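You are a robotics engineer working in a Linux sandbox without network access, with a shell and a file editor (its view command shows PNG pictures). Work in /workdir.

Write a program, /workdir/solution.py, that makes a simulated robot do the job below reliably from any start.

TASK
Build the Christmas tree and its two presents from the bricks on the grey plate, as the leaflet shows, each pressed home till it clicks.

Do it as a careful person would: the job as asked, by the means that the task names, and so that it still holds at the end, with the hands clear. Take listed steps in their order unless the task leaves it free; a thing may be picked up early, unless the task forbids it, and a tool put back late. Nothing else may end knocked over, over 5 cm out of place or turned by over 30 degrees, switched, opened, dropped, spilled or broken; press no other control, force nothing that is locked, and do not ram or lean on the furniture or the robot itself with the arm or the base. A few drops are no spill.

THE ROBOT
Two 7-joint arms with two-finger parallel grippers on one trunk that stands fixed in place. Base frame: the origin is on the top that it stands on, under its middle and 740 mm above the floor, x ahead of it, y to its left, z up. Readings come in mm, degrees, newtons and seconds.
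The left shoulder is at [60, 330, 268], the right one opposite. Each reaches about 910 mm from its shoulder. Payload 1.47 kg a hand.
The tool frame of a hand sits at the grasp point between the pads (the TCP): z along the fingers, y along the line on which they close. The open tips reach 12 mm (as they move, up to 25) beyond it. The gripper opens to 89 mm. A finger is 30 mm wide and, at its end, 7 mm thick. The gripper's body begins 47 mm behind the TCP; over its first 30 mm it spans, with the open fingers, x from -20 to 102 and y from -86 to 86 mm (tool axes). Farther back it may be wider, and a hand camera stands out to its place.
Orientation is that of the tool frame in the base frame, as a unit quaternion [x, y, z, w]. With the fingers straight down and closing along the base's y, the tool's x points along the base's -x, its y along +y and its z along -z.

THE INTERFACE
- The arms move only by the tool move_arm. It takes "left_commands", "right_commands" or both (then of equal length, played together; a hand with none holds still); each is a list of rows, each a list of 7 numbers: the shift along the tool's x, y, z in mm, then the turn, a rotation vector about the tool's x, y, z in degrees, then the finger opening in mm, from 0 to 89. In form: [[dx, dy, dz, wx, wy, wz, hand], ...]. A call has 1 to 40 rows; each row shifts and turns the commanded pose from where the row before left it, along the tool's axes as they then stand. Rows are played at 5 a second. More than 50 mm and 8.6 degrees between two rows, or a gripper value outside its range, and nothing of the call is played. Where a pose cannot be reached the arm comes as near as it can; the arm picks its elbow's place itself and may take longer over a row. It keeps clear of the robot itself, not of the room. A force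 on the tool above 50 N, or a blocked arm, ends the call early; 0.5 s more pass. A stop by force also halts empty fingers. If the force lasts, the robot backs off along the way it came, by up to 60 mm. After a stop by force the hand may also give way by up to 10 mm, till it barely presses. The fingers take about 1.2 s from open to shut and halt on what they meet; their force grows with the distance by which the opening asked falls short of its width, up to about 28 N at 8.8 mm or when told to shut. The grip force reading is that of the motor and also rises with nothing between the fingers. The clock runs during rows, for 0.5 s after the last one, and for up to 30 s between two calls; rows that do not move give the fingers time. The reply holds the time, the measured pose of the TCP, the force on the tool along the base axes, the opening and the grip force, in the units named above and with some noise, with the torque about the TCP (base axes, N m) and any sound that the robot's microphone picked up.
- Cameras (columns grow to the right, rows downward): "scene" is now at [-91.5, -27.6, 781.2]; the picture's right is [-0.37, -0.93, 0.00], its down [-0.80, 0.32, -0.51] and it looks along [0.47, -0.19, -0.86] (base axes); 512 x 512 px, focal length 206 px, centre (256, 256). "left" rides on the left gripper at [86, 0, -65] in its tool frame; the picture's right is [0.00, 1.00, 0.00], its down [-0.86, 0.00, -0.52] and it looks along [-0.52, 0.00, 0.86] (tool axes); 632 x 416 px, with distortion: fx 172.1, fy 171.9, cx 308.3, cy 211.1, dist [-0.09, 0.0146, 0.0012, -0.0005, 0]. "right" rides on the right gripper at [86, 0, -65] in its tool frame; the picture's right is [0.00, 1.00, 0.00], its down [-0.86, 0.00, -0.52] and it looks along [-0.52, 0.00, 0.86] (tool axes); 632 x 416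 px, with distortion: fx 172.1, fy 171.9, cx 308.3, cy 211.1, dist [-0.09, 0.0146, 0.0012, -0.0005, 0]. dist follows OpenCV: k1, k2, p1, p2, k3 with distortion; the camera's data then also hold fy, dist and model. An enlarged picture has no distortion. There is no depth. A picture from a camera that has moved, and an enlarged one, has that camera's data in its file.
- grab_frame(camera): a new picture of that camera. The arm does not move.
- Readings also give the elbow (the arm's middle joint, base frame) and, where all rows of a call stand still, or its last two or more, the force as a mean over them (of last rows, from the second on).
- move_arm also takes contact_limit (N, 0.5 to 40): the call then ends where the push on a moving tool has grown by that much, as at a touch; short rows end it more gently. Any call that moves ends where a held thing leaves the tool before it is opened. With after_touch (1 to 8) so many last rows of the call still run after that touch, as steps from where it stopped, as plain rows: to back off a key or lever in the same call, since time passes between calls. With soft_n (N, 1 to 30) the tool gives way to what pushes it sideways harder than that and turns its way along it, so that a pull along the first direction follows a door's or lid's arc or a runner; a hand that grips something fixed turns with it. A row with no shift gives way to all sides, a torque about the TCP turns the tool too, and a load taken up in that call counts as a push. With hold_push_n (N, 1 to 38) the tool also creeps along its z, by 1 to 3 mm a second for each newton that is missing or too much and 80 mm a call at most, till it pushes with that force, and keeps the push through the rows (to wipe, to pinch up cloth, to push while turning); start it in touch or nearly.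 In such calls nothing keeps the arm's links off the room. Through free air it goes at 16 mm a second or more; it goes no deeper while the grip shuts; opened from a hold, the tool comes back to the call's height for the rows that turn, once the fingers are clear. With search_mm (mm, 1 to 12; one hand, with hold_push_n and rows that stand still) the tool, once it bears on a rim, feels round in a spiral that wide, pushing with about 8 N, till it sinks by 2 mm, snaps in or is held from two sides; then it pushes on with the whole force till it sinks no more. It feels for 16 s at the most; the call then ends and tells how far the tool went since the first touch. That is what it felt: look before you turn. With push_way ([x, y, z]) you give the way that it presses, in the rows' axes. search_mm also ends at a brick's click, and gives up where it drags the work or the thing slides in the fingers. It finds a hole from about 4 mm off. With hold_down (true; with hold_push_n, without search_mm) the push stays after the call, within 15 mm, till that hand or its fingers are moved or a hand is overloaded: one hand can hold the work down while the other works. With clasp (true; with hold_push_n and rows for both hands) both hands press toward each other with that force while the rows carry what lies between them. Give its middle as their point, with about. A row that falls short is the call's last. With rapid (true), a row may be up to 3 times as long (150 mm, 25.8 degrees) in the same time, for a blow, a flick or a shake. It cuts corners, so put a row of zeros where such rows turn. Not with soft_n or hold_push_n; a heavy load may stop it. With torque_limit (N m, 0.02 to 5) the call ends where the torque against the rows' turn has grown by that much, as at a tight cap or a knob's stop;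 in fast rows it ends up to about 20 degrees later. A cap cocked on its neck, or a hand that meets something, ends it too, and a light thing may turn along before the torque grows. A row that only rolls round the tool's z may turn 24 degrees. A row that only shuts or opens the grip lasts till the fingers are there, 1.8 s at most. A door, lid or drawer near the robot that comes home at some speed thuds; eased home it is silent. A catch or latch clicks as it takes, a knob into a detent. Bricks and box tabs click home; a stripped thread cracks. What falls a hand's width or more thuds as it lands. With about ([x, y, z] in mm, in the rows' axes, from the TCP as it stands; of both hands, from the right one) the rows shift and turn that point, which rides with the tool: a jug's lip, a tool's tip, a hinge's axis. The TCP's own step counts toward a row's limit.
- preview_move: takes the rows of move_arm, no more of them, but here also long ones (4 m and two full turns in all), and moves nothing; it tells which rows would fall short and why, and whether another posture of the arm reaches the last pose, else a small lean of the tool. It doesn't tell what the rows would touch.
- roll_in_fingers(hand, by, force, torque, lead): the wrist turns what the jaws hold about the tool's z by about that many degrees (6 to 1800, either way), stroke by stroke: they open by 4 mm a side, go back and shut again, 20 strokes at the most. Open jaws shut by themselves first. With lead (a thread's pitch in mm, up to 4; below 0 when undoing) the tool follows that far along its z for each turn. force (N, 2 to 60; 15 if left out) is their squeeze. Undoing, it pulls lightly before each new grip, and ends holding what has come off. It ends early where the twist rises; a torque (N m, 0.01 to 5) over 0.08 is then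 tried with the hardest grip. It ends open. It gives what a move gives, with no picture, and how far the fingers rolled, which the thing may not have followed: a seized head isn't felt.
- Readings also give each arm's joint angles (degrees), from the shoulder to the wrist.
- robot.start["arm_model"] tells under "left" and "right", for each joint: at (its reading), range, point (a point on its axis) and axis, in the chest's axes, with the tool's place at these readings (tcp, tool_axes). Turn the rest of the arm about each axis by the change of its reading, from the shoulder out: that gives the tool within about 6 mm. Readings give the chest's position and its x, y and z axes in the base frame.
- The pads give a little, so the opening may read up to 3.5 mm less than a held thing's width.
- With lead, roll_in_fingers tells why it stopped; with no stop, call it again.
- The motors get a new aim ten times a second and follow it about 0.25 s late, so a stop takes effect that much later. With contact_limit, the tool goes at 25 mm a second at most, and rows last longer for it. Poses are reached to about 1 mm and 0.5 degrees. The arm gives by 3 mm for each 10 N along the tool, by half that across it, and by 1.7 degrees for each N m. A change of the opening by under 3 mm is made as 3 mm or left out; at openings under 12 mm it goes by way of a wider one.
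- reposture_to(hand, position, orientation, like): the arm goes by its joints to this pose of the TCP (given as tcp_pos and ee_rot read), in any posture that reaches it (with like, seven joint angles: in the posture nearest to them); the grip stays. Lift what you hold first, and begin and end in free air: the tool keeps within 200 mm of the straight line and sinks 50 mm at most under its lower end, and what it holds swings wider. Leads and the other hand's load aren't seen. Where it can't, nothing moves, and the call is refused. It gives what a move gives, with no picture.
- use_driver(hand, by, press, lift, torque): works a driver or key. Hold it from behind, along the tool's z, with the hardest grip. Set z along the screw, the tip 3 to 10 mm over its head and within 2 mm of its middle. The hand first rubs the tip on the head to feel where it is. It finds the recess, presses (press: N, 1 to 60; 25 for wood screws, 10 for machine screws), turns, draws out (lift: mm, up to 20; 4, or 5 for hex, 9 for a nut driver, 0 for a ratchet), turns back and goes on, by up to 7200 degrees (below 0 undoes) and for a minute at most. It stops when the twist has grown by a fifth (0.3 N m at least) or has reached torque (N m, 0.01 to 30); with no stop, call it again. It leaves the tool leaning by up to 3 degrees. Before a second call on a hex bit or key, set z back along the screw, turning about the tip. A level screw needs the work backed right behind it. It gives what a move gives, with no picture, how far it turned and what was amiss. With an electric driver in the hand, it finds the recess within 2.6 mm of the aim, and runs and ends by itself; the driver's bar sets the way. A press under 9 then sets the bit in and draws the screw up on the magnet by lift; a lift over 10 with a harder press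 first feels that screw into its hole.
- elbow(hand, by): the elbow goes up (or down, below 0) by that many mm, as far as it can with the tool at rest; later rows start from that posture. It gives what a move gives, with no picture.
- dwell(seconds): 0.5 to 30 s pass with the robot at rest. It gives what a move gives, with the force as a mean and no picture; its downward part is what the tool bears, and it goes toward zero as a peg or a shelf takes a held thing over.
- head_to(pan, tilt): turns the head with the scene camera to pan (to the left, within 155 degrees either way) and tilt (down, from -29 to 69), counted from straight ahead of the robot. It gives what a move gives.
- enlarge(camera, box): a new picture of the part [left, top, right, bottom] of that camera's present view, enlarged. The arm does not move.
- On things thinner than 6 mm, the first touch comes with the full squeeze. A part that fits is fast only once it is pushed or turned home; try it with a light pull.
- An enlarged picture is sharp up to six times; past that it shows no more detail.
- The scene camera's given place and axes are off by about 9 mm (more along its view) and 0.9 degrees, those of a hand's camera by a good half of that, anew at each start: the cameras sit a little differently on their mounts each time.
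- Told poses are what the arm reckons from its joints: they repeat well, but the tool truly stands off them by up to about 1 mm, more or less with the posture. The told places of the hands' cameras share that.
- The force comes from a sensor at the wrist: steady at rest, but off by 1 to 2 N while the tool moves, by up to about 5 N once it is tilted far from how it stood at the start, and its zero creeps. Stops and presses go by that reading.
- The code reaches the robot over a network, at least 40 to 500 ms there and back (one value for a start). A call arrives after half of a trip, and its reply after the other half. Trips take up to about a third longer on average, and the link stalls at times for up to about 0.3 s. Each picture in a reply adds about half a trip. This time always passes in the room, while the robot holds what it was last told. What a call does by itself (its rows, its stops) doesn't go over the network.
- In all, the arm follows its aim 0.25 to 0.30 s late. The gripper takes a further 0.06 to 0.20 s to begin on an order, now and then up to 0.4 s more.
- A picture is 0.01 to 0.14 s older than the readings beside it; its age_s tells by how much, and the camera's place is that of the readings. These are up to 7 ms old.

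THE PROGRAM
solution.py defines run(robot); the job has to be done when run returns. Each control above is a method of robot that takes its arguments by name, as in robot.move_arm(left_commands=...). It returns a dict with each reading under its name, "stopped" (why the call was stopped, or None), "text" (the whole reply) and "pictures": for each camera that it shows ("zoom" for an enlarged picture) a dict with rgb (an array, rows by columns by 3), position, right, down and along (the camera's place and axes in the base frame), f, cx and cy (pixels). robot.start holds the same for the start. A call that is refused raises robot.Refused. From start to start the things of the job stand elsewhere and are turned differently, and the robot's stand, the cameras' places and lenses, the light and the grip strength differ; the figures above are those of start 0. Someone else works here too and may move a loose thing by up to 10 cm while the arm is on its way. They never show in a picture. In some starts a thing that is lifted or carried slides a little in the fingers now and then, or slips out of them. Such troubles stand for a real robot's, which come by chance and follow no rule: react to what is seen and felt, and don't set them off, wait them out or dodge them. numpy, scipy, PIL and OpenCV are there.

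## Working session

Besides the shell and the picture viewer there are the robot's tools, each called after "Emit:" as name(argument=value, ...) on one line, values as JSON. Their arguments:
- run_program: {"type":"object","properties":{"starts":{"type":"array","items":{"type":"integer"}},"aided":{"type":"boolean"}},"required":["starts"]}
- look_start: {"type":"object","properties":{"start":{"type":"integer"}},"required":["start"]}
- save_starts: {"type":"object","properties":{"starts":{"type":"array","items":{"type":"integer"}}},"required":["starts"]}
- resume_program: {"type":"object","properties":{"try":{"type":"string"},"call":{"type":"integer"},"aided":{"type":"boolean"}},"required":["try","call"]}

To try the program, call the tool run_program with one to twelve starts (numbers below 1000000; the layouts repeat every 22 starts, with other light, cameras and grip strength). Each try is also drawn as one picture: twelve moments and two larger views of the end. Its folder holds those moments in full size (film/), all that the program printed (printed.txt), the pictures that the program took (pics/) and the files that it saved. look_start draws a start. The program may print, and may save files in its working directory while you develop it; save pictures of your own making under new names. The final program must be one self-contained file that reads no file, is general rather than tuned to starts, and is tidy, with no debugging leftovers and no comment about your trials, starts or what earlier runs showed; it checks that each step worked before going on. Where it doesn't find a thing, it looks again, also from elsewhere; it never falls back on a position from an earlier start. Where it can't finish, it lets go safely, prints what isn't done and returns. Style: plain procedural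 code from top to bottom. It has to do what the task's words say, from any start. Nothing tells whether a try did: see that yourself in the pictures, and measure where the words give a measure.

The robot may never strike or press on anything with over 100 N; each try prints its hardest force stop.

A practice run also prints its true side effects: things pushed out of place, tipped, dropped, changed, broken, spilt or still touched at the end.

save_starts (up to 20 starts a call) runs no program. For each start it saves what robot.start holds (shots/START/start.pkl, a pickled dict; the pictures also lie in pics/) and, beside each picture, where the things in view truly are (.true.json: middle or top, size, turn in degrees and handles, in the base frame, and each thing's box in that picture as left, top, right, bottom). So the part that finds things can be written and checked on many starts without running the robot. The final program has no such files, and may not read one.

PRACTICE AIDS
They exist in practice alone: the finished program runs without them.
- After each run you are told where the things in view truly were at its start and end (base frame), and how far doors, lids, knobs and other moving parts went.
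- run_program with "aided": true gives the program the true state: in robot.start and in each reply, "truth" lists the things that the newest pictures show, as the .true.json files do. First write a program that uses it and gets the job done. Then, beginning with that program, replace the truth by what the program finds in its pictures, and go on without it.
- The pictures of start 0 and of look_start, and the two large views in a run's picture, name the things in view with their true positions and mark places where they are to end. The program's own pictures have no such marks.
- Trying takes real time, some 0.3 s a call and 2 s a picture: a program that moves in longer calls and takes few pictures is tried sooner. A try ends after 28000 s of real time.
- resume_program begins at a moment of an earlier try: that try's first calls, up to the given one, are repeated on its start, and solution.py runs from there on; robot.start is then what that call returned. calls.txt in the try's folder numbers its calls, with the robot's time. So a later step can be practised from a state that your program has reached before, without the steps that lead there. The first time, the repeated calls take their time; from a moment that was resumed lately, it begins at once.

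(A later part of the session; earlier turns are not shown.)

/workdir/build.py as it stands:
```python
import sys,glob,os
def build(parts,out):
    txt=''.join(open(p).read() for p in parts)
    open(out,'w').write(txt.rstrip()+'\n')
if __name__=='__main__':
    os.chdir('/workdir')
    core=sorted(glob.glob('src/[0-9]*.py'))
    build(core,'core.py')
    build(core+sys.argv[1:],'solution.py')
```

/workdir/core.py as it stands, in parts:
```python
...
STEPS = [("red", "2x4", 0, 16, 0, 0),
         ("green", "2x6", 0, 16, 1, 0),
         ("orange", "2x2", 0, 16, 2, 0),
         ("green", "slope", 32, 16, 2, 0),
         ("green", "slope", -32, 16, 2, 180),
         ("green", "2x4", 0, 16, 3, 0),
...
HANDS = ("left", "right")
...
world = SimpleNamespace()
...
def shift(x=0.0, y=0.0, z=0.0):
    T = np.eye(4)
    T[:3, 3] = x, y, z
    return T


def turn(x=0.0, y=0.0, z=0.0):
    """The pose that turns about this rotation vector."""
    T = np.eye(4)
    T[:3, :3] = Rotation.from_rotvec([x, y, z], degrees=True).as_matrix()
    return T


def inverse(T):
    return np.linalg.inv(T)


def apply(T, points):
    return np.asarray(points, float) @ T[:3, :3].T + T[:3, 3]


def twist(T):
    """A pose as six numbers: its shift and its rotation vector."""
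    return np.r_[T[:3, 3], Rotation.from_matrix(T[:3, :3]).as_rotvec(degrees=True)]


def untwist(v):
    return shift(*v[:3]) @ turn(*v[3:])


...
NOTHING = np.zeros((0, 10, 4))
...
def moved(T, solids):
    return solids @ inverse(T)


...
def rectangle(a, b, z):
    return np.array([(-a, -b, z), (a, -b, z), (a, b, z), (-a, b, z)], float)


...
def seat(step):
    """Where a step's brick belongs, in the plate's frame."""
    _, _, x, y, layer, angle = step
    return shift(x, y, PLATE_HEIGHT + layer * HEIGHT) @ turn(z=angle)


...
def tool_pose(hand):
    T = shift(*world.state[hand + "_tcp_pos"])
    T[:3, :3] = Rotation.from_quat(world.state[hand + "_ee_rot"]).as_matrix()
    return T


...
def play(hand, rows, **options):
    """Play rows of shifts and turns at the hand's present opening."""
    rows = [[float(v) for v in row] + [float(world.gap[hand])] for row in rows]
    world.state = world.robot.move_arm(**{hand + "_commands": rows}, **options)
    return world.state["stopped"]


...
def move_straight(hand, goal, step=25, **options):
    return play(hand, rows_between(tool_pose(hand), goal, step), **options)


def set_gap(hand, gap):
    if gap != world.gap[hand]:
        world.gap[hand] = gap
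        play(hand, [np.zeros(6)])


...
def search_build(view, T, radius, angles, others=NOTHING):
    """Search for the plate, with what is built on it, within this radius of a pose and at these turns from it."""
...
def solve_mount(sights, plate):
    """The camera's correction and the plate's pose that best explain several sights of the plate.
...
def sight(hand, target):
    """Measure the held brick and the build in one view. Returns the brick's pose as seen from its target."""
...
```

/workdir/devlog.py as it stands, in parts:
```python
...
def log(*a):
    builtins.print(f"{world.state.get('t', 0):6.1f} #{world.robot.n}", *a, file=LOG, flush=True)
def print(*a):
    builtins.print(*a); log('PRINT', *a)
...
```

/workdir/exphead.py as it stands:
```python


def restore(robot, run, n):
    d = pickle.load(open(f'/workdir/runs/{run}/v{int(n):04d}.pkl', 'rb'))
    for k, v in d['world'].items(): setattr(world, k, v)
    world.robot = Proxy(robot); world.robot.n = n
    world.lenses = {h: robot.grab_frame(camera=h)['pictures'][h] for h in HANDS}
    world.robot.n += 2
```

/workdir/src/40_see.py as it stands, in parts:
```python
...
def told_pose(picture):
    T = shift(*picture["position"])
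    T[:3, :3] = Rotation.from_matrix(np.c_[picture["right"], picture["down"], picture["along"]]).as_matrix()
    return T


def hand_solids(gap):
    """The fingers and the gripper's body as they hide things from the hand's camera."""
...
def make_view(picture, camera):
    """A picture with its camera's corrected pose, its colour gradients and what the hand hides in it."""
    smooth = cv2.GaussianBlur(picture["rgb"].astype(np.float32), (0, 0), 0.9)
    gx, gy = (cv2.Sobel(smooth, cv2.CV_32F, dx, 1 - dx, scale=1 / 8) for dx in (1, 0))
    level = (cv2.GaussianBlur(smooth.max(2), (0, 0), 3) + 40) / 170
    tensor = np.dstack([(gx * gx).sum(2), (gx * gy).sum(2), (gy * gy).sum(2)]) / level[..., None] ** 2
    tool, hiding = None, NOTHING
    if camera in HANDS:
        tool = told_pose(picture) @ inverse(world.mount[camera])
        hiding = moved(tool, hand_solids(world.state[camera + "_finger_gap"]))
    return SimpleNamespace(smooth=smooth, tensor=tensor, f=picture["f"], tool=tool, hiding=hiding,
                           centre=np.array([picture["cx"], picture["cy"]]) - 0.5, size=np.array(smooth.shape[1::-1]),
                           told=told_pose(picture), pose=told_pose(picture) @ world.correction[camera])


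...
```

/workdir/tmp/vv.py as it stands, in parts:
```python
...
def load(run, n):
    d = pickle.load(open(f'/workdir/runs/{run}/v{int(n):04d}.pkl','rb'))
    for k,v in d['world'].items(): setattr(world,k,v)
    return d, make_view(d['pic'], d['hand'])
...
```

```bash
cd /workdir && cat runs/014_start7/log.txt | cut -c1-260
```

```text
  85.9 #61 zero cmd [0. 0. 0. 0. 0. 0.] meas [ 0.   -0.1   0.2  -0.   -0.11  0.11] err [ 0.   -0.1   0.2  -0.   -0.11  0.11] [51.4 49.5 -0.5 70.   0.4 61.  50.6]
  86.7 #62 zero cmd [0. 0. 0. 0. 0. 0.] meas [ 0.   -0.1   0.2  -0.   -0.11  0.11] err [ 0.   -0.1   0.2  -0.   -0.11  0.11] [51.4 49.5 -0.5 70.   0.4 61.  50.6]
  87.5 #63 zero cmd [0. 0. 0. 0. 0. 0.] meas [ 0.   -0.1   0.2  -0.   -0.11  0.11] err [ 0.   -0.1   0.2  -0.   -0.11  0.11] [51.4 49.5 -0.5 70.   0.4 61.  50.6]
  88.3 #64 x.5 cmd [0.5 0.  0.  0.  0.  0. ] meas [ 1.5  -0.71  0.1  -0.   -0.11  0.11] err [ 1.   -0.71  0.1  -0.   -0.11  0.11] [51.3 49.7 -0.5 69.8  0.4 61.1 50.5]
  89.1 #65 x.5 cmd [1. 0. 0. 0. 0. 0.] meas [ 1.4  -0.7   0.2  -0.   -0.11  0.11] err [ 0.4  -0.7   0.2  -0.   -0.11  0.11] [51.3 49.7 -0.5 69.8  0.4 61.  50.5]
  90.0 #66 x.5 cmd [1.5 0.  0.  0.  0.  0. ] meas [ 2.3  -0.11  0.29 -0.   -0.11  0.11] err [ 0.8  -0.11  0.29 -0.   -0.11  0.11] [51.3 49.9 -0.5 69.3  0.4 61.2 50.4]
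  90.8 #67 x.5 cmd [2. 0. 0. 0. 0. 0.] meas [ 2.2  -0.11  0.29 -0.   -0.11  0.11] err [ 0.2  -0.11  0.29 -0.   -0.11  0.11] [51.3 49.9 -0.5 69.4  0.4 61.2 50.4]
  91.6 #68 x.5 cmd [2.5 0.  0.  0.  0.  0. ] meas [ 3.4   0.29  0.38 -0.   -0.11  0.11] err [ 0.9   0.29  0.38 -0.   -0.11  0.11] [51.2 50.2 -0.5 68.9  0.4 61.4 50.4]
  92.4 #69 x.5 cmd [3. 0. 0. 0. 0. 0.] meas [ 3.3   0.19  0.39 -0.   -0.11  0.11] err [ 0.3   0.19  0.39 -0.   -0.11  0.11] [51.2 50.1 -0.5 69.   0.4 61.4 50.4]
  93.2 #70 x.5 cmd [3.5 0.  0.  0.  0.  0. ] meas [ 3.5  -0.41  0.39 -0.   -0.11  0.11] err [-0.   -0.41  0.39 -0.   -0.11  0.11] [51.2 50.  -0.5 69.2  0.4 61.3 50.3]
  94.0 #71 x.5 cmd [4. 0. 0. 0. 0. 0.] meas [ 4.6  -0.51  0.58 -0.   -0.11  0.11] err [ 0.6  -0.51  0.58 -0.   -0.11  0.11] [51.1 50.3 -0.5 68.8  0.4 61.5 50.3]
  94.9 #72 x-1 cmd [3. 0. 0. 0. 0. 0.] meas [ 3.8  -0.71  0.39  0.    0.    0.11] err [ 0.8  -0.71  0.39  0.    0.    0.11] [51.2 50.  -0.5 69.2  0.4 61.3 50.3]
  95.7 #73 x-1 cmd [2. 0. 0. 0. 0. 0.] meas [ 2.1  -0.3   0.69 -0.   -0.11  0.11] err [ 0.1  -0.3   0.69 -0.   -0.11  0.11] [51.3 49.9 -0.5 69.4  0.4 61.2 50.4]
  96.5 #74 x-1 cmd [1. 0. 0. 0. 0. 0.] meas [ 1.3  -0.8   0.7  -0.   -0.11  0.11] err [ 0.3  -0.8   0.7  -0.   -0.11  0.11] [51.3 49.7 -0.5 69.8  0.4 61.  50.5]
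  97.2 #75 x-1 cmd [0. 0. 0. 0. 0. 0.] meas [-0.1  -0.1   0.5   0.    0.    0.11] err [-0.1  -0.1   0.5   0.    0.    0.11] [51.4 49.6 -0.5 70.   0.4 60.9 50.6]
  98.0 #76 y1 cmd [0. 1. 0. 0. 0. 0.] meas [0.9  0.3  0.49 0.   0.   0.11] err [ 0.9  -0.7   0.49  0.    0.    0.11] [51.4 49.8 -0.5 69.6  0.4 61.1 50.5]
  98.8 #77 y1 cmd [0. 2. 0. 0. 0. 0.] meas [ 0.51  1.3   0.69 -0.   -0.11  0.11] err [ 0.51 -0.7   0.69 -0.   -0.11  0.11] [51.5 49.9 -0.5 69.4  0.4 61.2 50.6]
  99.6 #78 y1 cmd [0. 3. 0. 0. 0. 0.] meas [ 0.11  2.   -0.41 -0.   -0.11  0.11] err [ 0.11 -1.   -0.41 -0.   -0.11  0.11] [51.5 50.  -0.5 69.1  0.4 61.4 50.7]
 100.4 #79 y1 cmd [0. 4. 0. 0. 0. 0.] meas [ 0.41  3.5   0.08 -0.   -0.11  0.11] err [ 0.41 -0.5   0.08 -0.   -0.11  0.11] [51.6 50.4 -0.5 68.5  0.4 61.6 50.8]
 102.0 #80 y-2 cmd [0. 2. 0. 0. 0. 0.] meas [ 0.41  0.91  1.39 -0.   -0.11  0.11] err [ 0.41 -1.09  1.39 -0.   -0.11  0.11] [51.4 50.  -0.5 69.4  0.4 61.1 50.6]
 102.7 #81 y-2 cmd [0. 0. 0. 0. 0. 0.] meas [ 0.1  -0.19  1.    0.    0.    0.11] err [ 0.1  -0.19  1.    0.    0.    0.11] [51.4 49.6 -0.5 70.   0.4 60.8 50.6]
 104.3 #82 zero5 cmd [0. 0. 0. 0. 0. 0.] meas [ 0.1  -0.09  1.1  -0.   -0.11  0.11] err [ 0.1  -0.09  1.1  -0.   -0.11  0.11] [51.4 49.6 -0.5 70.   0.4 60.9 50.6]
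 105.9 #83 zero5 cmd [0. 0. 0. 0. 0. 0.] meas [ 0.1  -0.09  1.1  -0.   -0.11  0.11] err [ 0.1  -0.09  1.1  -0.   -0.11  0.11] [51.4 49.6 -0.5 70.   0.4 60.9 50.6]
 107.5 #84 zero5 cmd [0. 0. 0. 0. 0. 0.] meas [ 0.1  -0.09  1.1  -0.   -0.11  0.11] err [ 0.1  -0.09  1.1  -0.   -0.11  0.11] [51.4 49.6 -0.5 70.   0.4 60.9 50.6]
 108.5 #85 updown cmd [0. 0. 0. 0. 0. 0.] meas [ 1.2  -0.61 -0.1   0.    0.    0.11] err [ 1.2  -0.61 -0.1   0.    0.    0.11] [51.3 49.5 -0.5 70.   0.3 60.9 50.5]
 109.4 #86 updown cmd [0. 0. 0. 0. 0. 0.] meas [ 0.6  -0.9   1.1   0.    0.    0.11] err [ 0.6  -0.9   1.1   0.    0.    0.11] [51.3 49.6 -0.4 70.1  0.3 60.8 50.5]
 110.4 #87 updown cmd [0. 0. 0. 0. 0. 0.] meas [ 0.5  -0.7   0.4   0.    0.    0.11] err [ 0.5  -0.7   0.4   0.    0.    0.11] [51.3 49.5 -0.4 70.1  0.3 60.8 50.5]
 111.4 #88 updown cmd [0. 0. 0. 0. 0. 0.] meas [0.4  0.1  0.8  0.   0.   0.11] err [0.4  0.1  0.8  0.   0.   0.11] [51.3 49.6 -0.4 70.   0.3 60.9 50.6]
 112.5 #89 updown cmd [0. 0. 0. 0. 0. 0.] meas [ 0.4  -0.49  1.3  -0.   -0.11  0.11] err [ 0.4  -0.49  1.3  -0.   -0.11  0.11] [51.3 49.6 -0.4 70.1  0.3 60.8 50.6]
 113.5 #90 updown.5 cmd [0.5 0.  0.  0.  0.  0. ] meas [ 1.   -0.3   0.9   0.    0.    0.11] err [ 0.5  -0.3   0.9   0.    0.    0.11] [51.2 49.7 -0.3 69.8  0.2 60.9 50.6]
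 114.5 #91 updown.5 cmd [1. 0. 0. 0. 0. 0.] meas [ 1.1  -0.3   0.9   0.    0.    0.11] err [ 0.1  -0.3   0.9   0.    0.    0.11] [51.2 49.7 -0.3 69.8  0.2 60.9 50.6]
 115.5 #92 updown.5 cmd [1.5 0.  0.  0.  0.  0. ] meas [1.4  0.   0.99 0.   0.   0.11] err [-0.1   0.    0.99  0.    0.    0.11] [51.2 49.8 -0.3 69.6  0.2 61.  50.6]
 116.6 #93 updown.5 cmd [2. 0. 0. 0. 0. 0.] meas [ 2.3  -0.41  0.39  0.    0.    0.11] err [ 0.3  -0.41  0.39  0.    0.    0.11] [51.1 49.9 -0.3 69.5  0.2 61.1 50.5]
 117.6 #94 updown.5 cmd [2.5 0.  0.  0.  0.  0. ] meas [ 3.2  -0.71 -0.11  0.    0.    0.11] err [ 0.7  -0.71 -0.11  0.    0.    0.11] [51.  49.8 -0.3 69.4  0.2 61.1 50.4]
 119.4 #95 updownslow.5 cmd [2.5 0.5 0.  0.  0.  0. ] meas [ 3.   -0.11  0.69 -0.   -0.11  0.11] err [ 0.5  -0.61  0.69 -0.   -0.11  0.11] [51.1 50.1 -0.2 69.1  0.1 61.3 50.5]
 121.2 #96 updownslow.5 cmd [2.5 1.  0.  0.  0.  0. ] meas [ 2.61  0.8   1.28 -0.   -0.11  0.11] err [ 0.11 -0.2   1.28 -0.   -0.11  0.11] [51.1 50.2 -0.2 69.   0.1 61.3 50.6]
 123.0 #97 updownslow.5 cmd [2.5 1.5 0.  0.  0.  0. ] meas [ 2.71  1.1   0.98 -0.   -0.11  0.11] err [ 0.21 -0.4   0.98 -0.   -0.11  0.11] [51.1 50.3 -0.2 68.8  0.1 61.4 50.6]
 124.8 #98 updownslow.5 cmd [2.5 2.  0.  0.  0.  0. ] meas [ 2.51  1.7   0.98 -0.   -0.11  0.11] err [ 0.01 -0.3   0.98 -0.   -0.11  0.11] [51.1 50.3 -0.1 68.7  0.1 61.4 50.7]
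 126.5 #99 updownslow.5 cmd [2.5 2.5 0.  0.  0.  0. ] meas [2.91 2.19 0.98 0.   0.   0.11] err [ 0.41 -0.31  0.98  0.    0.    0.11] [51.1 50.5 -0.1 68.4  0.  61.5 50.7]
 127.3 #100 rz cmd [2.5 2.5 0.  0.  0.  0.4] meas [ 2.81  2.1   1.38  0.12 -0.11  0.57] err [ 0.31 -0.4   1.38  0.12 -0.11  0.17] [51.  50.5  0.  68.5  0.  61.5 50.2]
 128.1 #101 rz cmd [2.5 2.5 0.  0.  0.  0.8] meas [ 2.81  2.09  0.48  0.   -0.11  1.03] err [ 0.31 -0.41  0.48  0.   -0.11  0.23] [51.  50.4  0.1 68.5 -0.1 61.6 49.8]
 128.9 #102 rz cmd [2.5 2.5 0.  0.  0.  1.2] meas [ 2.91  2.09  0.48  0.   -0.11  1.03] err [ 0.41 -0.41  0.48  0.   -0.11 -0.17] [51.  50.4  0.1 68.4 -0.1 61.6 49.8]
 129.7 #103 rz cmd [2.5 2.5 0.  0.  0.  1.6] meas [2.81 2.09 0.68 0.12 0.   1.6 ] err [ 0.31 -0.41  0.68  0.12  0.    0.  ] [50.9 50.4  0.2 68.5 -0.2 61.6 49.3]
 130.5 #104 rz cmd [2.5 2.5 0.  0.  0.  2. ] meas [ 2.81  2.09  0.78  0.12 -0.11  2.06] err [ 0.31 -0.41  0.78  0.12 -0.11  0.06] [50.9 50.4  0.2 68.5 -0.3 61.6 48.8]
```

```bash
cd /workdir && cat > tmp/t9.py <<'EOF'
import sys; sys.path.insert(0,'/workdir/tmp')
from vv import *
np.set_printoptions(precision=2, suppress=True, linewidth=200)
for run,ns in (('013_start7',(7,13,15,17,19,40,42,44,46,54,57,58,61,63,65,67,70)),('013_start6',(7,13,15,17,19,63,64,67,69,71,73))):
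    for n in ns:
        d,v=load(run,n); h=d['hand']
        print(run,n,h,twist(inverse(tool_pose(h))@v.tool), world.state[h+'_tcp_pos'], d['pic']['position'], d['pic'].get('age_s'))
    print({h:twist(world.mount[h]) for h in HANDS})
EOF
python3 tmp/t9.py
```

```text
013_start7 7 right [-0.27  0.12 -0.13 -0.09  0.03 -0.16] [505.0, -254.0, 300.0] [ 505.2 -340.2  363.9] 0.029
013_start7 13 right [-0.97  0.37 -0.47 -0.04 -0.04 -0.04] [464.7, -184.6, 153.1] [ 497.5 -242.1  237.1] 0.046
013_start7 15 right [-0.9  -0.07 -0.68 -0.03 -0.02 -0.11] [450.5, -219.7, 152.5] [ 514.3 -202.4  236.8] 0.031
013_start7 17 right [-0.39 -0.45 -0.51  0.01  0.02 -0.03] [480.3, -243.2, 152.9] [ 479.9 -176.6  237.2] 0.037
013_start7 19 right [-0.89  0.14 -0.43 -0.14  0.04 -0.12] [449.8, -203.5, 153.1] [ 513.7 -221.   237.1] 0.05
013_start7 40 left [-0.57 -1.48 -0.81 -0.06 -0.11 -0.02] [480.7, -205.1, 141.0] [ 541.8 -143.5  205.8] 0.031
013_start7 42 left [-1.45 -0.72 -0.28 -0.02 -0.04  0.06] [458.9, -183.6, 138.1] [ 505.9 -230.4  222.4] 0.034
013_start7 44 left [-0.94 -0.06 -0.04  0.02 -0.03 -0.03] [503.4, -183.6, 137.5] [ 455.7 -230.3  221.8] 0.03
013_start7 46 left [-1.07 -1.17 -0.32 -0.13  0.03  0.04] [451.9, -197.2, 137.9] [ 515.8 -214.1  222.8] 0.052
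013_start7 54 left [-0.95 -1.12 -0.3  -0.03 -0.15  0.05] [216.2, -330.8, 86.3] [ 303.  -328.9  150. ] 0.033
013_start7 57 left [-0.94 -1.39 -0.23 -0.02 -0.11  0.14] [479.2, -189.2, 69.7] [ 565.6 -189.5  133.9] 0.026
013_start7 58 left [-1.05 -1.31 -0.13 -0.01 -0.11  0.14] [479.2, -189.2, 69.7] [ 565.5 -189.6  133.8] 0.029
013_start7 61 left [-1.16 -1.18 -0.15 -0.03 -0.12  0.06] [479.6, -188.2, 55.9] [ 566.3 -189.7  119.3] 0.021
013_start7 63 left [-1.19 -1.49 -0.18 -0.13 -0.11  0.01] [479.7, -188.9, 56.1] [ 565.6 -189.6  120.6] 0.051
013_start7 65 left [-1.02 -1.11 -0.34 -0.17 -0.02  0.06] [479.6, -188.1, 55.5] [ 566.6 -188.7  118.9] 0.022
013_start7 67 left [-0.96 -1.33 -0.47 -0.12 -0.09 -0.04] [480.3, -189.4, 56.3] [ 566.8 -189.6  120.6] 0.026
013_start7 70 left [-0.94 -1.18 -0.35 -0.13 -0.14  0.12] [480.0, -188.9, 50.0] [ 566.  -186.2  114.8] 0.036
{'left': array([ 86.97,   0.77, -64.47, -24.34, -24.37,  87.55]), 'right': array([ 86.6 ,   0.17, -63.6 , -24.34, -24.43,  87.63])}
013_start6 7 left [ 0.79  0.43 -0.42  0.   -0.23  0.03] [534.3, 253.4, 299.5] [535.2 340.1 363.9] 0.026
013_start6 13 left [ 0.75  0.24  0.21 -0.09 -0.11 -0.02] [500.4, 173.6, 136.2] [534.  231.7 220.3] 0.043
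013_start6 15 left [ 1.38 -0.64  0.1  -0.11  0.02 -0.13] [486.1, 208.2, 136.1] [551.5 191.9 220.7] 0.026
013_start6 17 left [ 0.49 -1.05  0.26  0.03 -0.1  -0.11] [515.7, 231.2, 136.2] [516.5 164.6 220.4] 0.032
013_start6 19 left [ 1.31 -0.    0.03 -0.09 -0.05 -0.12] [485.0, 192.0, 136.2] [549.9 209.6 220.9] 0.019
013_start6 63 left [ 1.77 -0.18 -0.15 -0.04 -0.07 -0.07] [521.5, 189.2, 69.5] [609.2 188.7 133.6] 0.028
013_start6 64 left [ 1.99 -0.18 -0.32 -0.05 -0.05 -0.07] [521.5, 189.2, 69.5] [609.4 188.7 133.8] 0.031
013_start6 67 left [ 1.8  -0.36 -0.17 -0.09 -0.14 -0.09] [520.8, 189.6, 56.0] [608.1 189.8 120.7] 0.028
013_start6 69 left [ 1.9  -0.56 -0.05 -0.06 -0.02  0.04] [521.9, 189.7, 56.3] [609.8 189.6 120.2] 0.042
013_start6 71 left [ 1.54 -0.15  0.   -0.08 -0.06 -0.04] [520.8, 189.5, 57.0] [608.  188.2 121.3] 0.042
013_start6 73 left [ 1.9  -0.21 -0.16 -0.12 -0.14 -0.1 ] [520.9, 188.8, 55.5] [608.3 188.9 120.2] 0.032
{'left': array([ 85.47,   0.17, -64.57, -24.33, -24.35,  87.51]), 'right': array([ 86.2 ,   0.3 , -64.  , -24.35, -24.41,  87.45])}
```

```bash
cd /workdir && cat > tmp/t10.py <<'EOF'
import sys; sys.path.insert(0,'/workdir/tmp')
from vv import *
np.set_printoptions(precision=2, suppress=True, linewidth=200)
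marks = rectangle(60, 44, 8)
for run,ns in (('013_start7',(13,15,17,19)),('013_start7',(40,42,44,46)),('013_start6',(13,15,17,19))):
    S=[[],[]]
    for n in ns:
        d,v=load(run,n); h=d['hand']
        T,m=search_build(v,world.plate,22,(-4,-2,0,2,4))
        S[0].append((v.told,inverse(v.pose)@T)); S[1].append((tool_pose(h)@world.mount[h],inverse(v.pose)@T))
    for s in S:
        c,P=solve_mount(s,T)
        r=[(apply(inverse(t@c)@P,marks)-apply(p,marks)).mean(0) for t,p in s]
        print(run,h,twist(c),P[:3,3],np.sqrt(np.mean(np.square(r))).round(2))
print(d['pic'].keys(), d['pic']['right'], world.state['left_ee_rot'])
EOF
python3 tmp/t10.py
```

```text
013_start7 right [-0.32 -1.17 16.16  0.27 -0.16 -0.05] [ 481.08 -205.26   10.03] 0.05
013_start7 right [-0.34 -0.4  16.04  0.31 -0.1  -0.06] [ 481.61 -205.34   10.03] 0.15
013_start7 left [-5.01 -0.69 -4.84 -0.49  0.22  0.17] [ 481.25 -205.35    9.89] 0.12
013_start7 left [-5.93 -0.01 -4.58 -0.54  0.31  0.03] [ 481.57 -205.79    9.8 ] 0.16
013_start6 left [ 5.88 -1.81 -3.51  0.15 -0.23 -0.21] [518.92 204.6    9.99] 0.16
013_start6 left [ 5.49 -2.34 -3.69  0.08 -0.2  -0.14] [518.02 204.73   9.99] 0.08
dict_keys(['position', 'right', 'down', 'along', 'f', 'cx', 'cy', 'age_s', 'rgb']) [ 0.26 -0.96  0.  ] [0.983, 0.131, 0.129, -0.018]
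```

```bash
cd /workdir && python3 - <<'EOF'
import re
s=open('src/40_see.py').read()
s=s.replace('''    tool, hiding = None, NOTHING
    if camera in HANDS:
        tool = told_pose(picture) @ inverse(world.mount[camera])
        hiding = moved(tool, hand_solids(world.state[camera + "_finger_gap"]))
''','''    tool, told, hiding = None, told_pose(picture), NOTHING
    if camera in HANDS:
        tool = tool_pose(camera)
        told, hiding = tool @ world.mount[camera], moved(tool, hand_solids(world.state[camera + "_finger_gap"]))
''').replace("told=told_pose(picture), pose=told_pose(picture) @ world.correction[camera])","told=told, pose=told @ world.correction[camera])")
open('src/40_see.py','w').write(s)
EOF
cat > exp.py <<'EOF'
def run(robot):
    restore(robot, '013_start7', 58)
    hand = 'left'
    world.correction[hand] = untwist(np.array([-5.93, -0.01, -4.58, -0.54, 0.31, 0.03]))
    target = seat(STEPS[0])
    held = world.held[hand]
    if (world.plate @ target)[:3,0] @ (tool_pose(hand) @ held.grip)[:3,0] < 0: target = target @ turn(z=180)
    def rel(): return twist(inverse(world.plate @ target) @ tool_pose(hand) @ held.grip)
    def F(): return world.state[hand + '_ft_force'], world.state[hand + '_moment']
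    sight(hand, target); sight(hand, target)
    for dx, dy in ((2.5, 0), (0, 2), (1.6, 0), (0, 1.3), (1, 0), (0, 0.7), (0.4, 0), (0, 0)):
        for _ in range(3):
            move_straight(hand, world.plate @ target @ shift(dx, dy, 6.5) @ inverse(held.grip))
            if np.abs(rel()[:2] - [dx, dy]).max() < 0.3: break
        log('TRY', dx, dy, rel())
        play(hand, [[0, 0, 1, 0, 0, 0]] * 8, contact_limit=3)
        log('touch', rel(), F())
        for n in (8, 20, 36):
            play(hand, np.zeros((6, 6)), hold_push_n=n)
            log('push', n, rel(), F(), world.state.get('heard'))
        off = twist(sight(hand, target))
        if off[2] < 2.5: break
        play(hand, [[0, 0, -14, 0, 0, 0]])
        sight(hand, target)
    log(world.state['text'])
EOF
python3 build.py devlog.py exphead.py exp.py
```

```text
(no output)
```

Emit:
resume_program(try="013_start7", call=58)

```text
start 7: the program crashed; ended at 135 s after 51 calls; force stops 0; side effects: brick tree is still touched; brick tree is still touched; picture: runs/015_start7/film.png
truly, at the start (base frame, mm): grey base plate middle [482.0, -206.0, 15.0], turned 0.0 degrees; red two-by-four brick middle [217.0, -332.0, 22.0], turned -178.0 degrees; green two-by-six brick middle [649.0, -271.0, 22.0], turned 1.0 degrees; orange two-by-two brick middle [333.0, -134.0, 22.0], turned 176.0 degrees; green two-by-two sloped brick middle [369.0, -223.0, 22.0], turned 152.0 degrees; green two-by-two sloped brick middle [265.0, -133.0, 22.0], turned -178.0 degrees; green two-by-four brick middle [750.0, -346.0, 22.0], turned 164.0 degrees; green two-by-two sloped brick middle [615.0, -198.0, 22.0], turned -3.0 degrees; green two-by-two sloped brick middle [613.0, -131.0, 22.0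], turned -178.0 degrees; green two-by-two brick middle [171.0, -207.0, 22.0], turned 87.0 degrees; yellow round brick middle [121.0, -161.0, 12.0], turned 178.0 degrees; blue two-by-two brick middle [669.0, -339.0, 22.0], turned -64.0 degrees; red two-by-two brick middle [306.0, -267.0, 22.0], turned 93.0 degrees; brick tree leaflet middle [379.0, 119.0, 133.0], turned -8.0 degrees; brick board middle [480.0, -205.0, 5.0], turned 0.0 degrees
truly, at the end (base frame, mm): grey base plate middle [484.0, -209.0, 15.0], turned -1.0 degrees; red two-by-four brick middle [485.0, -191.0, 32.0], turned 180.0 degrees; green two-by-six brick middle [650.0, -271.0, 22.0], turned 1.0 degrees; orange two-by-two brick middle [334.0, -135.0, 22.0], turned 176.0 degrees; green two-by-two sloped brick middle [369.0, -224.0, 22.0], turned 152.0 degrees; green two-by-two sloped brick middle [265.0, -134.0, 22.0], turned -178.0 degrees; green two-by-four brick middle [750.0, -347.0, 22.0], turned 164.0 degrees; green two-by-two sloped brick middle [616.0, -198.0, 22.0], turned -3.0 degrees; green two-by-two sloped brick middle [613.0, -132.0, 22.0], turned -178.0 degrees; green two-by-two brick middle [171.0, -208.0, 22.0], turned 87.0 degrees; yellow round brick middle [121.0, -161.0, 12.0], turned 178.0 degrees; blue two-by-two brick middle [669.0, -340.0, 22.0], turned -64.0 degrees; red two-by-two brick middle [306.0, -268.0, 22.0], turned 93.0 degrees; brick board middle [480.0, -206.0, 5.0], turned 0.0 degrees; brick tree leaflet middle [379.0, 119.0, 133.0], turned -8.0 degrees
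Traceback (most recent call last):
  File "solution.py", line 1401, in run
    off = twist(sight(hand, target))
                ~~~~~^^^^^^^^^^^^^^
  File "solution.py", line 1347, in g
    try: r = f(*a, **k)
             ~^^^^^^^^^
  File "solution.py", line 1200, in sight
    raise Trouble("the plate is not where it was")
<run_path>.Trouble: the plate is not where it was
```

```bash
cd /workdir && cat runs/015_start7/log.txt | cut -c1-240
```

```text
  84.7 #61 sight off [-1.94  0.69 20.84 -0.13 -0.12 -0.02] m [0.85, 0.9] grip [ 0.96  0.17 32.54 -0.55  0.25 -0.13] plate [ 481.9 -205.9    9.9   -0.1    0.1] (0.1s)
  84.7 #62 sight off [-1.9   0.74 20.85 -0.08 -0.08 -0.01] m [0.86, 0.91] grip [ 0.98  0.17 32.52 -0.49  0.22 -0.14] plate [ 481.9 -205.9    9.9   -0.1    0.1] (0.1s)
  87.2 #64 TRY 2.5 0 [ 2.65 -0.24  6.25 -0.08  0.04 -0.13]
  87.2 #65     move_arm {'contact_limit': 3} stopped: stopped in row 6 (left hand): the force on the tool changed by as much as was asked; the commanded pose now lies on the row's line, as far along as the tool got heard: None {} [[-0.3, -0
  89.0 #65 touch [ 2.46 -0.34  3.65 -0.08  0.04 -0.13] ([-0.3, -0.1, 0.7], [0.05, 0.02, 0.01])
  89.0 #66     move_arm {'hold_push_n': 8} stopped: None heard: None {} [[-0.5, 1.8, 8.2]]
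  90.8 #66 push 8 [ 2.69 -0.67  3.55  0.03  0.15 -0.13] ([-0.5, 1.8, 8.2], [0.16, 0.28, -0.03]) None
  90.8 #67     move_arm {'hold_push_n': 20} stopped: None heard: None {} [[-4.3, 5.4, 20.0]]
  92.6 #67 push 20 [ 4.23 -2.8   3.26 -0.2  -0.08 -0.24] ([-4.3, 5.4, 20.0], [0.29, 0.32, 0.01]) None
  92.6 #68     move_arm {'hold_push_n': 36} stopped: None heard: None {} [[-7.5, 9.0, 34.3]]
  94.3 #68 push 36 [ 7.12 -5.19  0.17 -0.54 -0.77 -0.13] ([-7.5, 9.0, 34.3], [0.24, 0.23, 0.08]) None
  94.3 #69 sight off [ 5.92 -4.71  3.79  0.13  0.32 -0.06] m [0.81, 0.88] grip [ 0.04 -0.05 29.04  0.21 -0.95 -0.05] plate [ 482.1 -206.2    9.8   -0.2    0.2] (0.2s)
  95.4 #71 sight off [ 5.57 -3.98  3.83  0.    0.27  0.06] m [0.83, 0.89] grip [ 0.07  0.1  28.68  0.08 -0.83 -0.16] plate [ 481.9 -206.1    9.8   -0.3    0.2] (0.1s)
  98.0 #74 TRY 0 2 [-1.51  3.56  3.61  0.35  0.16 -0.39]
  98.0 #75     move_arm {'contact_limit': 3} stopped: stopped in row 3 (left hand): the force on the tool changed by as much as was asked; the commanded pose now lies on the row's line, as far along as the tool got heard: None {} [[-0.1, -0
  99.2 #75 touch [-1.86  5.08  3.91  0.58  0.04 -0.39] ([-0.1, -0.3, 0.6], [-0.01, 0.03, 0.01])
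  99.2 #76     move_arm {'hold_push_n': 8} stopped: None heard: None {} [[-1.8, 1.5, 7.9]]
 101.0 #76 push 8 [-1.61  4.32  3.61  0.47  0.16 -0.51] ([-1.8, 1.5, 7.9], [-0.07, -0.03, 0.0]) None
 101.0 #77     move_arm {'hold_push_n': 20} stopped: None heard: None {} [[-3.3, 4.0, 18.9]]
 102.8 #77 push 20 [-0.    2.35  3.52  0.13  0.16 -0.74] ([-3.3, 4.0, 18.9], [-0.14, 0.19, -0.06]) None
 102.8 #78     move_arm {'hold_push_n': 36} stopped: None heard: None {} [[-10.0, 12.9, 36.1]]
 104.5 #78 push 36 [ 0.2   1.96  3.42  0.13  0.16 -0.62] ([-10.0, 12.9, 36.1], [0.07, 0.43, -0.01]) None
 104.5 #79 sight off [-0.06  2.23  3.75 -0.28  0.28 -0.76] m [0.86, 0.91] grip [ 0.1   0.   28.48 -0.29 -0.92 -0.04] plate [ 482.2 -206.2    9.7   -0.2    0.2] (0.1s)
 105.5 #81 sight off [-0.5   2.82  3.77 -0.3   0.29 -0.82] m [0.83, 0.9] grip [ 0.08  0.07 28.48 -0.34 -0.91 -0.08] plate [ 482.2 -206.4    9.7   -0.2    0.2] (0.1s)
 108.0 #84 TRY 1.6 0 [1.11 0.37 3.97 0.38 0.29 0.1 ]
 108.0 #85     move_arm {'contact_limit': 3} stopped: stopped in row 4 (left hand): the force on the tool changed by as much as was asked; the commanded pose now lies on the row's line, as far along as the tool got heard: None {} [[-0.1, 0.
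 109.4 #85 touch [ 1.25  0.32  3.97  0.27  0.4  -0.02] ([-0.1, 0.2, 1.0], [0.02, 0.04, 0.0])
 109.4 #86     move_arm {'hold_push_n': 8} stopped: None heard: None {} [[-2.1, 2.1, 8.5]]
 111.2 #86 push 8 [ 1.13 -0.18  3.88  0.27  0.06 -0.13] ([-2.1, 2.1, 8.5], [-0.05, 0.28, -0.06]) None
 111.2 #87     move_arm {'hold_push_n': 20} stopped: None heard: None {} [[-4.2, 5.3, 20.2]]
 112.9 #87 push 20 [ 2.28 -1.29  3.68  0.04  0.17 -0.25] ([-4.2, 5.3, 20.2], [0.06, 0.58, -0.12]) None
 112.9 #88     move_arm {'hold_push_n': 36} stopped: None heard: None {} [[-9.0, 11.0, 35.7]]
 114.7 #88 push 36 [ 4.55 -4.11  0.89 -0.42 -0.74 -0.25] ([-9.0, 11.0, 35.7], [0.08, 0.11, -0.12]) None
 114.7 #89 sight off [ 3.64 -3.64  3.83  0.04  0.32 -0.4 ] m [0.83, 0.9] grip [-0.57 -0.01 25.75  0.11 -1.93 -0.01] plate [ 482.4 -206.8    9.4   -0.2    0.1] (0.1s)
 115.7 #91 sight off [ 3.03 -2.59  3.86 -0.04  0.26 -0.1 ] m [0.84, 0.89] grip [-0.51  0.01 25.69  0.15 -1.89 -0.03] plate [ 482.5 -206.5    9.7   -0.2    0.1] (0.1s)
 118.2 #94 TRY 0 1.3 [-1.39  3.35  3.85  0.53  0.26  0.03]
 118.2 #95     move_arm {'contact_limit': 3} stopped: stopped in row 3 (left hand): the force on the tool changed by as much as was asked; the commanded pose now lies on the row's line, as far along as the tool got heard: None {} [[0.0, 0.1
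 119.3 #95 touch [-2.3   4.05  3.95  0.53  0.26  0.03] ([0.0, 0.1, 1.2], [-0.01, -0.01, 0.02])
 119.3 #96     move_arm {'hold_push_n': 8} stopped: None heard: None {} [[-1.7, 1.3, 8.1]]
 121.1 #96 push 8 [-2.2   4.1   3.85  0.19  0.26  0.02] ([-1.7, 1.3, 8.1], [0.03, 0.1, -0.01]) None
 121.1 #97     move_arm {'hold_push_n': 20} stopped: None heard: None {} [[-6.1, 6.7, 20.2]]
 122.9 #97 push 20 [-1.59  3.25  3.75  0.3   0.26  0.02] ([-6.1, 6.7, 20.2], [0.22, 0.24, 0.0]) None
 122.9 #98     move_arm {'hold_push_n': 36} stopped: None heard: None {} [[-11.8, 13.3, 36.9]]
 124.7 #98 push 36 [-0.89  2.76  3.65  0.76  0.26  0.03] ([-11.8, 13.3, 36.9], [0.67, 0.66, -0.02]) None
 124.7 #99 sight off [-0.72  2.31  3.88  0.02  0.18 -0.08] m [0.88, 0.91] grip [-0.48  0.05 25.41 -0.61 -1.81  0.04] plate [ 482.3 -206.1    9.7   -0.2    0.2] (0.1s)
 125.7 #101 sight off [-1.6   3.    3.89  0.14  0.17 -0.08] m [0.89, 0.91] grip [-0.51  0.06 25.4  -0.59 -1.81  0.03] plate [ 482.1 -206.4    9.4   -0.2    0.2] (0.1s)
 128.2 #104 TRY 1 0 [ 2.41 -0.79  4.4  -0.1  -0.29  0.25]
 128.2 #105     move_arm {'contact_limit': 3} stopped: stopped in row 4 (left hand): the force on the tool changed by as much as was asked; the commanded pose now lies on the row's line, as far along as the tool got heard: None {} [[-0.8, 0
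 129.5 #105 touch [ 2.01 -0.34  4.5  -0.21 -0.29  0.25] ([-0.8, 0.9, 1.4], [0.05, 0.01, 0.01])
 129.5 #106     move_arm {'hold_push_n': 8} stopped: None heard: None {} [[-2.9, 3.5, 7.8]]
 131.3 #106 push 8 [ 2.31 -0.69  4.4  -0.1  -0.29  0.25] ([-2.9, 3.5, 7.8], [0.2, 0.15, 0.03]) None
 131.3 #107     move_arm {'hold_push_n': 20} stopped: None heard: None {} [[-8.3, 10.3, 20.3]]
 133.1 #107 push 20 [ 2.36 -0.89  4.3  -0.1   0.06  0.14] ([-8.3, 10.3, 20.3], [0.42, 0.43, 0.01]) None
 133.1 #108     move_arm {'hold_push_n': 36} stopped: None heard: None {} [[-15.3, 19.2, 36.3]]
 134.8 #108 push 36 [ 2.41 -0.94  4.2   0.02  0.17  0.14] ([-15.3, 19.2, 36.3], [0.56, 0.66, -0.14]) None
 134.8 #109 sight TROUBLE the plate is not where it was
```

```bash
cd /workdir && cat > exp.py <<'EOF'
def run(robot):
    restore(robot, '013_start7', 58)
    hand = 'left'
    world.correction[hand] = untwist(np.array([-5.93, -0.01, -4.58, -0.54, 0.31, 0.03]))
    target = seat(STEPS[0])
    held = world.held[hand]
    if (world.plate @ target)[:3,0] @ (tool_pose(hand) @ held.grip)[:3,0] < 0: target = target @ turn(z=180)
    def rel(): return twist(inverse(world.plate @ target) @ tool_pose(hand) @ held.grip)
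    def F(): return world.state[hand + '_ft_force'], world.state[hand + '_moment']
    sight(hand, target); sight(hand, target)
    rng = np.random.default_rng(1)
    for r in np.linspace(1.6, 0, 24):
        a = rng.uniform(0, 6.28); dx, dy = r * np.cos(a), r * np.sin(a)
        move_straight(hand, world.plate @ target @ shift(dx, dy, 6) @ inverse(held.grip))
        try: sight(hand, target)
        except Trouble: break
        before = rel()
        play(hand, [[0, 0, 0.6, 0, 0, 0]] * 14, contact_limit=2)
        log('TOUCH', before[:2], rel(), F(), world.state.get('heard'))
        if rel()[2] < 3: 
            sight(hand, target)
            for k in range(12):
                play(hand, [[0, 0, 0.9, 0, 0, 0], [0] * 6, [0] * 6])
                log('PUSH', rel(), F(), world.state.get('heard'))
                if world.state[hand + '_ft_force'][2] > 30: break
            sight(hand, target)
            break
        play(hand, [[0, 0, -3, 0, 0, 0]])
    log(world.state['text'])
EOF
python3 build.py devlog.py exphead.py exp.py
```

```text
(no output)
```

Emit:
resume_program(try="013_start7", call=58)

```text
start 7: the program ran to its end; ended at 103 s after 21 calls; force stops 0; side effects: brick tree is still touched; picture: runs/016_start7/film.png
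truly, at the start (base frame, mm): grey base plate middle [482.0, -206.0, 15.0], turned 0.0 degrees; red two-by-four brick middle [217.0, -332.0, 22.0], turned -178.0 degrees; green two-by-six brick middle [649.0, -271.0, 22.0], turned 1.0 degrees; orange two-by-two brick middle [333.0, -134.0, 22.0], turned 176.0 degrees; green two-by-two sloped brick middle [369.0, -223.0, 22.0], turned 152.0 degrees; green two-by-two sloped brick middle [265.0, -133.0, 22.0], turned -178.0 degrees; green two-by-four brick middle [750.0, -346.0, 22.0], turned 164.0 degrees; green two-by-two sloped brick middle [615.0, -198.0, 22.0], turned -3.0 degrees; green two-by-two sloped brick middle [613.0, -131.0, 22.0], turned -178.0 degrees; green two-by-two brick middle [171.0, -207.0, 22.0], turned 87.0 degrees; yellow round brick middle [121.0, -161.0, 12.0], turned 178.0 degrees; blue two-by-two brick middle [669.0, -339.0, 22.0], turned -64.0 degrees; red two-by-two brick middle [306.0, -267.0, 22.0], turned 93.0 degrees; brick tree leaflet middle [379.0, 119.0, 133.0], turned -8.0 degrees; brick board middle [480.0, -205.0, 5.0], turned 0.0 degrees
truly, at the end (base frame, mm): grey base plate middle [482.0, -206.0, 15.0], turned 0.0 degrees; red two-by-four brick middle [482.0, -190.0, 31.0], turned 180.0 degrees; green two-by-six brick middle [649.0, -271.0, 22.0], turned 1.0 degrees; orange two-by-two brick middle [334.0, -135.0, 22.0], turned 176.0 degrees; green two-by-two sloped brick middle [369.0, -223.0, 22.0], turned 152.0 degrees; green two-by-two sloped brick middle [265.0, -133.0, 22.0], turned -178.0 degrees; green two-by-four brick middle [750.0, -346.0, 22.0], turned 164.0 degrees; green two-by-two sloped brick middle [615.0, -198.0, 22.0], turned -3.0 degrees;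 green two-by-two sloped brick middle [613.0, -131.0, 22.0], turned -178.0 degrees; green two-by-two brick middle [171.0, -207.0, 22.0], turned 87.0 degrees; yellow round brick middle [121.0, -161.0, 12.0], turned 178.0 degrees; blue two-by-two brick middle [669.0, -339.0, 22.0], turned -64.0 degrees; red two-by-two brick middle [306.0, -267.0, 22.0], turned 93.0 degrees; brick board middle [480.0, -205.0, 5.0], turned 0.0 degrees; brick tree leaflet middle [379.0, 119.0, 133.0], turned -8.0 degrees
```

```bash
cd /workdir && grep -v contact_limit runs/016_start7/log.txt | cut -c1-200
```

```text
  84.7 #61 sight off [-1.94  0.69 20.84 -0.12 -0.12 -0.02] m [0.85, 0.9] grip [ 0.96  0.17 32.54 -0.54  0.25 -0.13] plate [ 481.9 -205.9    9.9   -0.1    0.1] (0.1s)
  84.7 #62 sight off [-1.91  0.74 20.85 -0.08 -0.08 -0.01] m [0.86, 0.91] grip [ 0.97  0.17 32.52 -0.49  0.22 -0.14] plate [ 481.9 -206.     9.9   -0.1    0.1] (0.1s)
  86.4 #64 sight off [-1.18  0.21  5.89  0.03 -0.09 -0.01] m [0.84, 0.91] grip [ 1.16  0.12 32.39 -0.41  0.25 -0.15] plate [ 481.8 -205.8    9.8   -0.2    0.2] (0.1s)
  88.9 #65 TOUCH [-1.18  0.21] [-0.97 -0.18  2.89  0.03 -0.09 -0.01] ([-0.1, -0.4, 0.1], [0.01, -0.01, 0.05]) None
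  88.9 #66 sight off [-0.6   0.05  3.16  0.09 -0.04 -0.06] m [0.83, 0.91] grip [ 1.09  0.09 32.39 -0.36  0.2  -0.08] plate [ 481.4 -206.     9.6   -0.2    0.2] (0.1s)
  90.3 #67 PUSH [-0.6   0.05  3.16  0.09 -0.04 -0.06] ([-0.6, 0.4, 2.2], [0.02, 0.0, 0.03]) None
  91.5 #68 PUSH [-0.6   0.05  3.16  0.09 -0.04 -0.06] ([-1.2, 1.2, 3.9], [0.04, 0.04, 0.04]) None
  92.7 #69 PUSH [-0.6   0.05  3.16  0.09 -0.04 -0.06] ([-1.2, 1.2, 3.8], [0.05, 0.04, 0.03]) None
  93.8 #70 PUSH [-0.6   0.05  3.06  0.09 -0.04 -0.06] ([-1.8, 1.9, 5.2], [0.07, 0.04, 0.03]) None
  95.0 #71 PUSH [-0.5  -0.05  2.96  0.09 -0.04 -0.06] ([-2.5, 2.7, 6.7], [0.1, 0.06, 0.03]) None
  96.2 #72 PUSH [-0.5   0.02  2.96  0.2  -0.04 -0.06] ([-3.1, 3.5, 8.3], [0.13, 0.11, 0.03]) None
  97.4 #73 PUSH [-0.4  -0.08  2.86  0.2  -0.04 -0.06] ([-3.7, 4.4, 9.8], [0.15, 0.11, 0.01]) None
  98.6 #74 PUSH [-0.4  -0.18  2.86  0.2  -0.04 -0.06] ([-4.3, 5.1, 11.2], [0.19, 0.17, 0.03]) None
  99.8 #75 PUSH [-0.3  -0.28  2.86  0.2  -0.04 -0.06] ([-4.1, 4.9, 11.4], [0.19, 0.18, 0.03]) None
 100.9 #76 PUSH [-0.3  -0.35  2.76  0.09 -0.04 -0.06] ([-3.2, 4.3, 11.8], [0.16, 0.15, 0.03]) None
 102.1 #77 PUSH [-0.24 -0.35  2.76  0.09 -0.16 -0.06] ([-3.9, 5.2, 13.6], [0.19, 0.16, 0.03]) None
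 103.3 #78 PUSH [-0.13 -0.45  2.66  0.09 -0.16 -0.06] ([-4.6, 6.0, 15.0], [0.21, 0.17, 0.01]) None
 103.3 #79 sight off [-0.51  0.    2.71  0.06 -0.14 -0.01] m [0.85, 0.92] grip [ 1.16  0.04 32.34 -0.36  0.25 -0.08] plate [ 481.9 -206.4    9.6   -0.2    0.1] (0.1s)
 103.3 #79 t: 103.3
left_tcp_pos: [480.4, -190.5, 51.0]
left_ee_rot: [1.0, -0.003, -0.002, -0.003]
left_ft_force: [-4.6, 6.0, 15.0]
left_mean force: [-4.58, 5.98, 15.01]
left_moment: [0.21, 0.17, 0.01]
left_finger_gap: 31.5
left_gripper_force: 27.8
left_joint angles: [51.4, 51.5, -0.5, 69.7, 0.4, 59.3, 50.6]
left_elbow: [224.1, 126.1, 410.1]
right_tcp_pos: [350.6, -278.5, 499.0]
right_ee_rot: [0.996, 0.087, -0.001, -0.003]
right_ft_force: [0.1, -0.2, -0.2]
right_mean force: [0.07, -0.16, -0.19]
right_moment: [0.04, 0.01, 0.0]
right_finger_gap: 88.8
right_gripper_force: 0.0
right_joint angles: [9.8, -24.9, 0.0, 94.9, 0.3, 110.1, -0.1]
right_elbow: [-15.0, -342.9, 555.9]
left joints allow a turn about the tool's z of: [250.0, -140.0]
chest position: [-0.0, 0.1, 268.0]
chest axes: [[1.0, 0.0, 0.0002], [0.0, 1.0, -0.0001], [-0.0002, 0.0001, 1.0]]
head pan, tilt: [-24.3, 56.8]
```

```bash
cd /workdir && tail -3 runs/016_start7/calls.txt; cat > exp.py <<'EOF'
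def run(robot):
    restore(robot, '016_start7', 66)
    hand = 'left'
    target = seat(STEPS[0])
    held = world.held[hand]
    if (world.plate @ target)[:3,0] @ (tool_pose(hand) @ held.grip)[:3,0] < 0: target = target @ turn(z=180)
    def rel(): return twist(inverse(world.plate @ target) @ tool_pose(hand) @ held.grip)
    def F(): return world.state[hand + '_ft_force'], world.state[hand + '_moment']
    sight(hand, target)
    for n in (4, 8, 12, 15, 18, 21, 24, 27, 30):
        play(hand, np.zeros((10, 6)), hold_push_n=n, soft_n=1)
        log('PUSH', n, rel(), F(), world.state.get('heard'))
        if world.state.get('heard'): break
    sight(hand, target)
    log(world.state['text'])
    play(hand, np.zeros((10, 6)), hold_push_n=1, soft_n=1)
    log('PUSH', 1, rel(), F(), world.state.get('heard'))
    sight(hand, target)
    set_gap(hand, 42)
    log('OPEN', 1, rel(), F(), world.state.get('heard'))
EOF
python3 build.py devlog.py exphead.py exp.py
```

```text
77 102.1 s move_arm
78 103.3 s move_arm
79 103.4 s enlarge
```

Emit:
resume_program(try="016_start7", call=66)

```text
start 7: the program crashed; ended at 110 s after 13 calls; force stops 0; side effects: brick tree is still touched; picture: runs/017_start7/film.png
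truly, at the start (base frame, mm): grey base plate middle [482.0, -206.0, 15.0], turned 0.0 degrees; red two-by-four brick middle [217.0, -332.0, 22.0], turned -178.0 degrees; green two-by-six brick middle [649.0, -271.0, 22.0], turned 1.0 degrees; orange two-by-two brick middle [333.0, -134.0, 22.0], turned 176.0 degrees; green two-by-two sloped brick middle [369.0, -223.0, 22.0], turned 152.0 degrees; green two-by-two sloped brick middle [265.0, -133.0, 22.0], turned -178.0 degrees; green two-by-four brick middle [750.0, -346.0, 22.0], turned 164.0 degrees; green two-by-two sloped brick middle [615.0, -198.0, 22.0], turned -3.0 degrees; green two-by-two sloped brick middle [613.0, -131.0, 22.0], turned -178.0 degrees; green two-by-two brick middle [171.0, -207.0, 22.0], turned 87.0 degrees; yellow round brick middle [121.0, -161.0, 12.0], turned 178.0 degrees; blue two-by-two brick middle [669.0, -339.0, 22.0], turned -64.0 degrees; red two-by-two brick middle [306.0, -267.0, 22.0], turned 93.0 degrees; brick tree leaflet middle [379.0, 119.0, 133.0], turned -8.0 degrees; brick board middle [480.0, -205.0, 5.0], turned 0.0 degrees
truly, at the end (base frame, mm): grey base plate middle [478.0, -203.0, 16.0], turned -2.0 degrees; red two-by-four brick middle [479.0, -187.0, 29.0], turned 178.0 degrees; green two-by-six brick middle [649.0, -271.0, 22.0], turned 1.0 degrees; orange two-by-two brick middle [333.0, -134.0, 22.0], turned 176.0 degrees; green two-by-two sloped brick middle [369.0, -223.0, 22.0], turned 152.0 degrees; green two-by-two sloped brick middle [265.0, -133.0, 22.0], turned -178.0 degrees; green two-by-four brick middle [750.0, -346.0, 22.0], turned 164.0 degrees; green two-by-two sloped brick middle [615.0, -198.0, 22.0], turned -3.0 degrees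; green two-by-two sloped brick middle [613.0, -131.0, 22.0], turned -178.0 degrees; green two-by-two brick middle [171.0, -207.0, 22.0], turned 87.0 degrees; yellow round brick middle [121.0, -161.0, 12.0], turned 178.0 degrees; blue two-by-two brick middle [669.0, -339.0, 22.0], turned -64.0 degrees; red two-by-two brick middle [306.0, -267.0, 22.0], turned 93.0 degrees; brick board middle [480.0, -205.0, 5.0], turned 0.0 degrees; brick tree leaflet middle [379.0, 119.0, 133.0], turned -8.0 degrees
Traceback (most recent call last):
  File "solution.py", line 1398, in run
    sight(hand, target)
    ~~~~~^^^^^^^^^^^^^^
  File "solution.py", line 1347, in g
    try: r = f(*a, **k)
             ~^^^^^^^^^
  File "solution.py", line 1200, in sight
    raise Trouble("the plate is not where it was")
<run_path>.Trouble: the plate is not where it was
```

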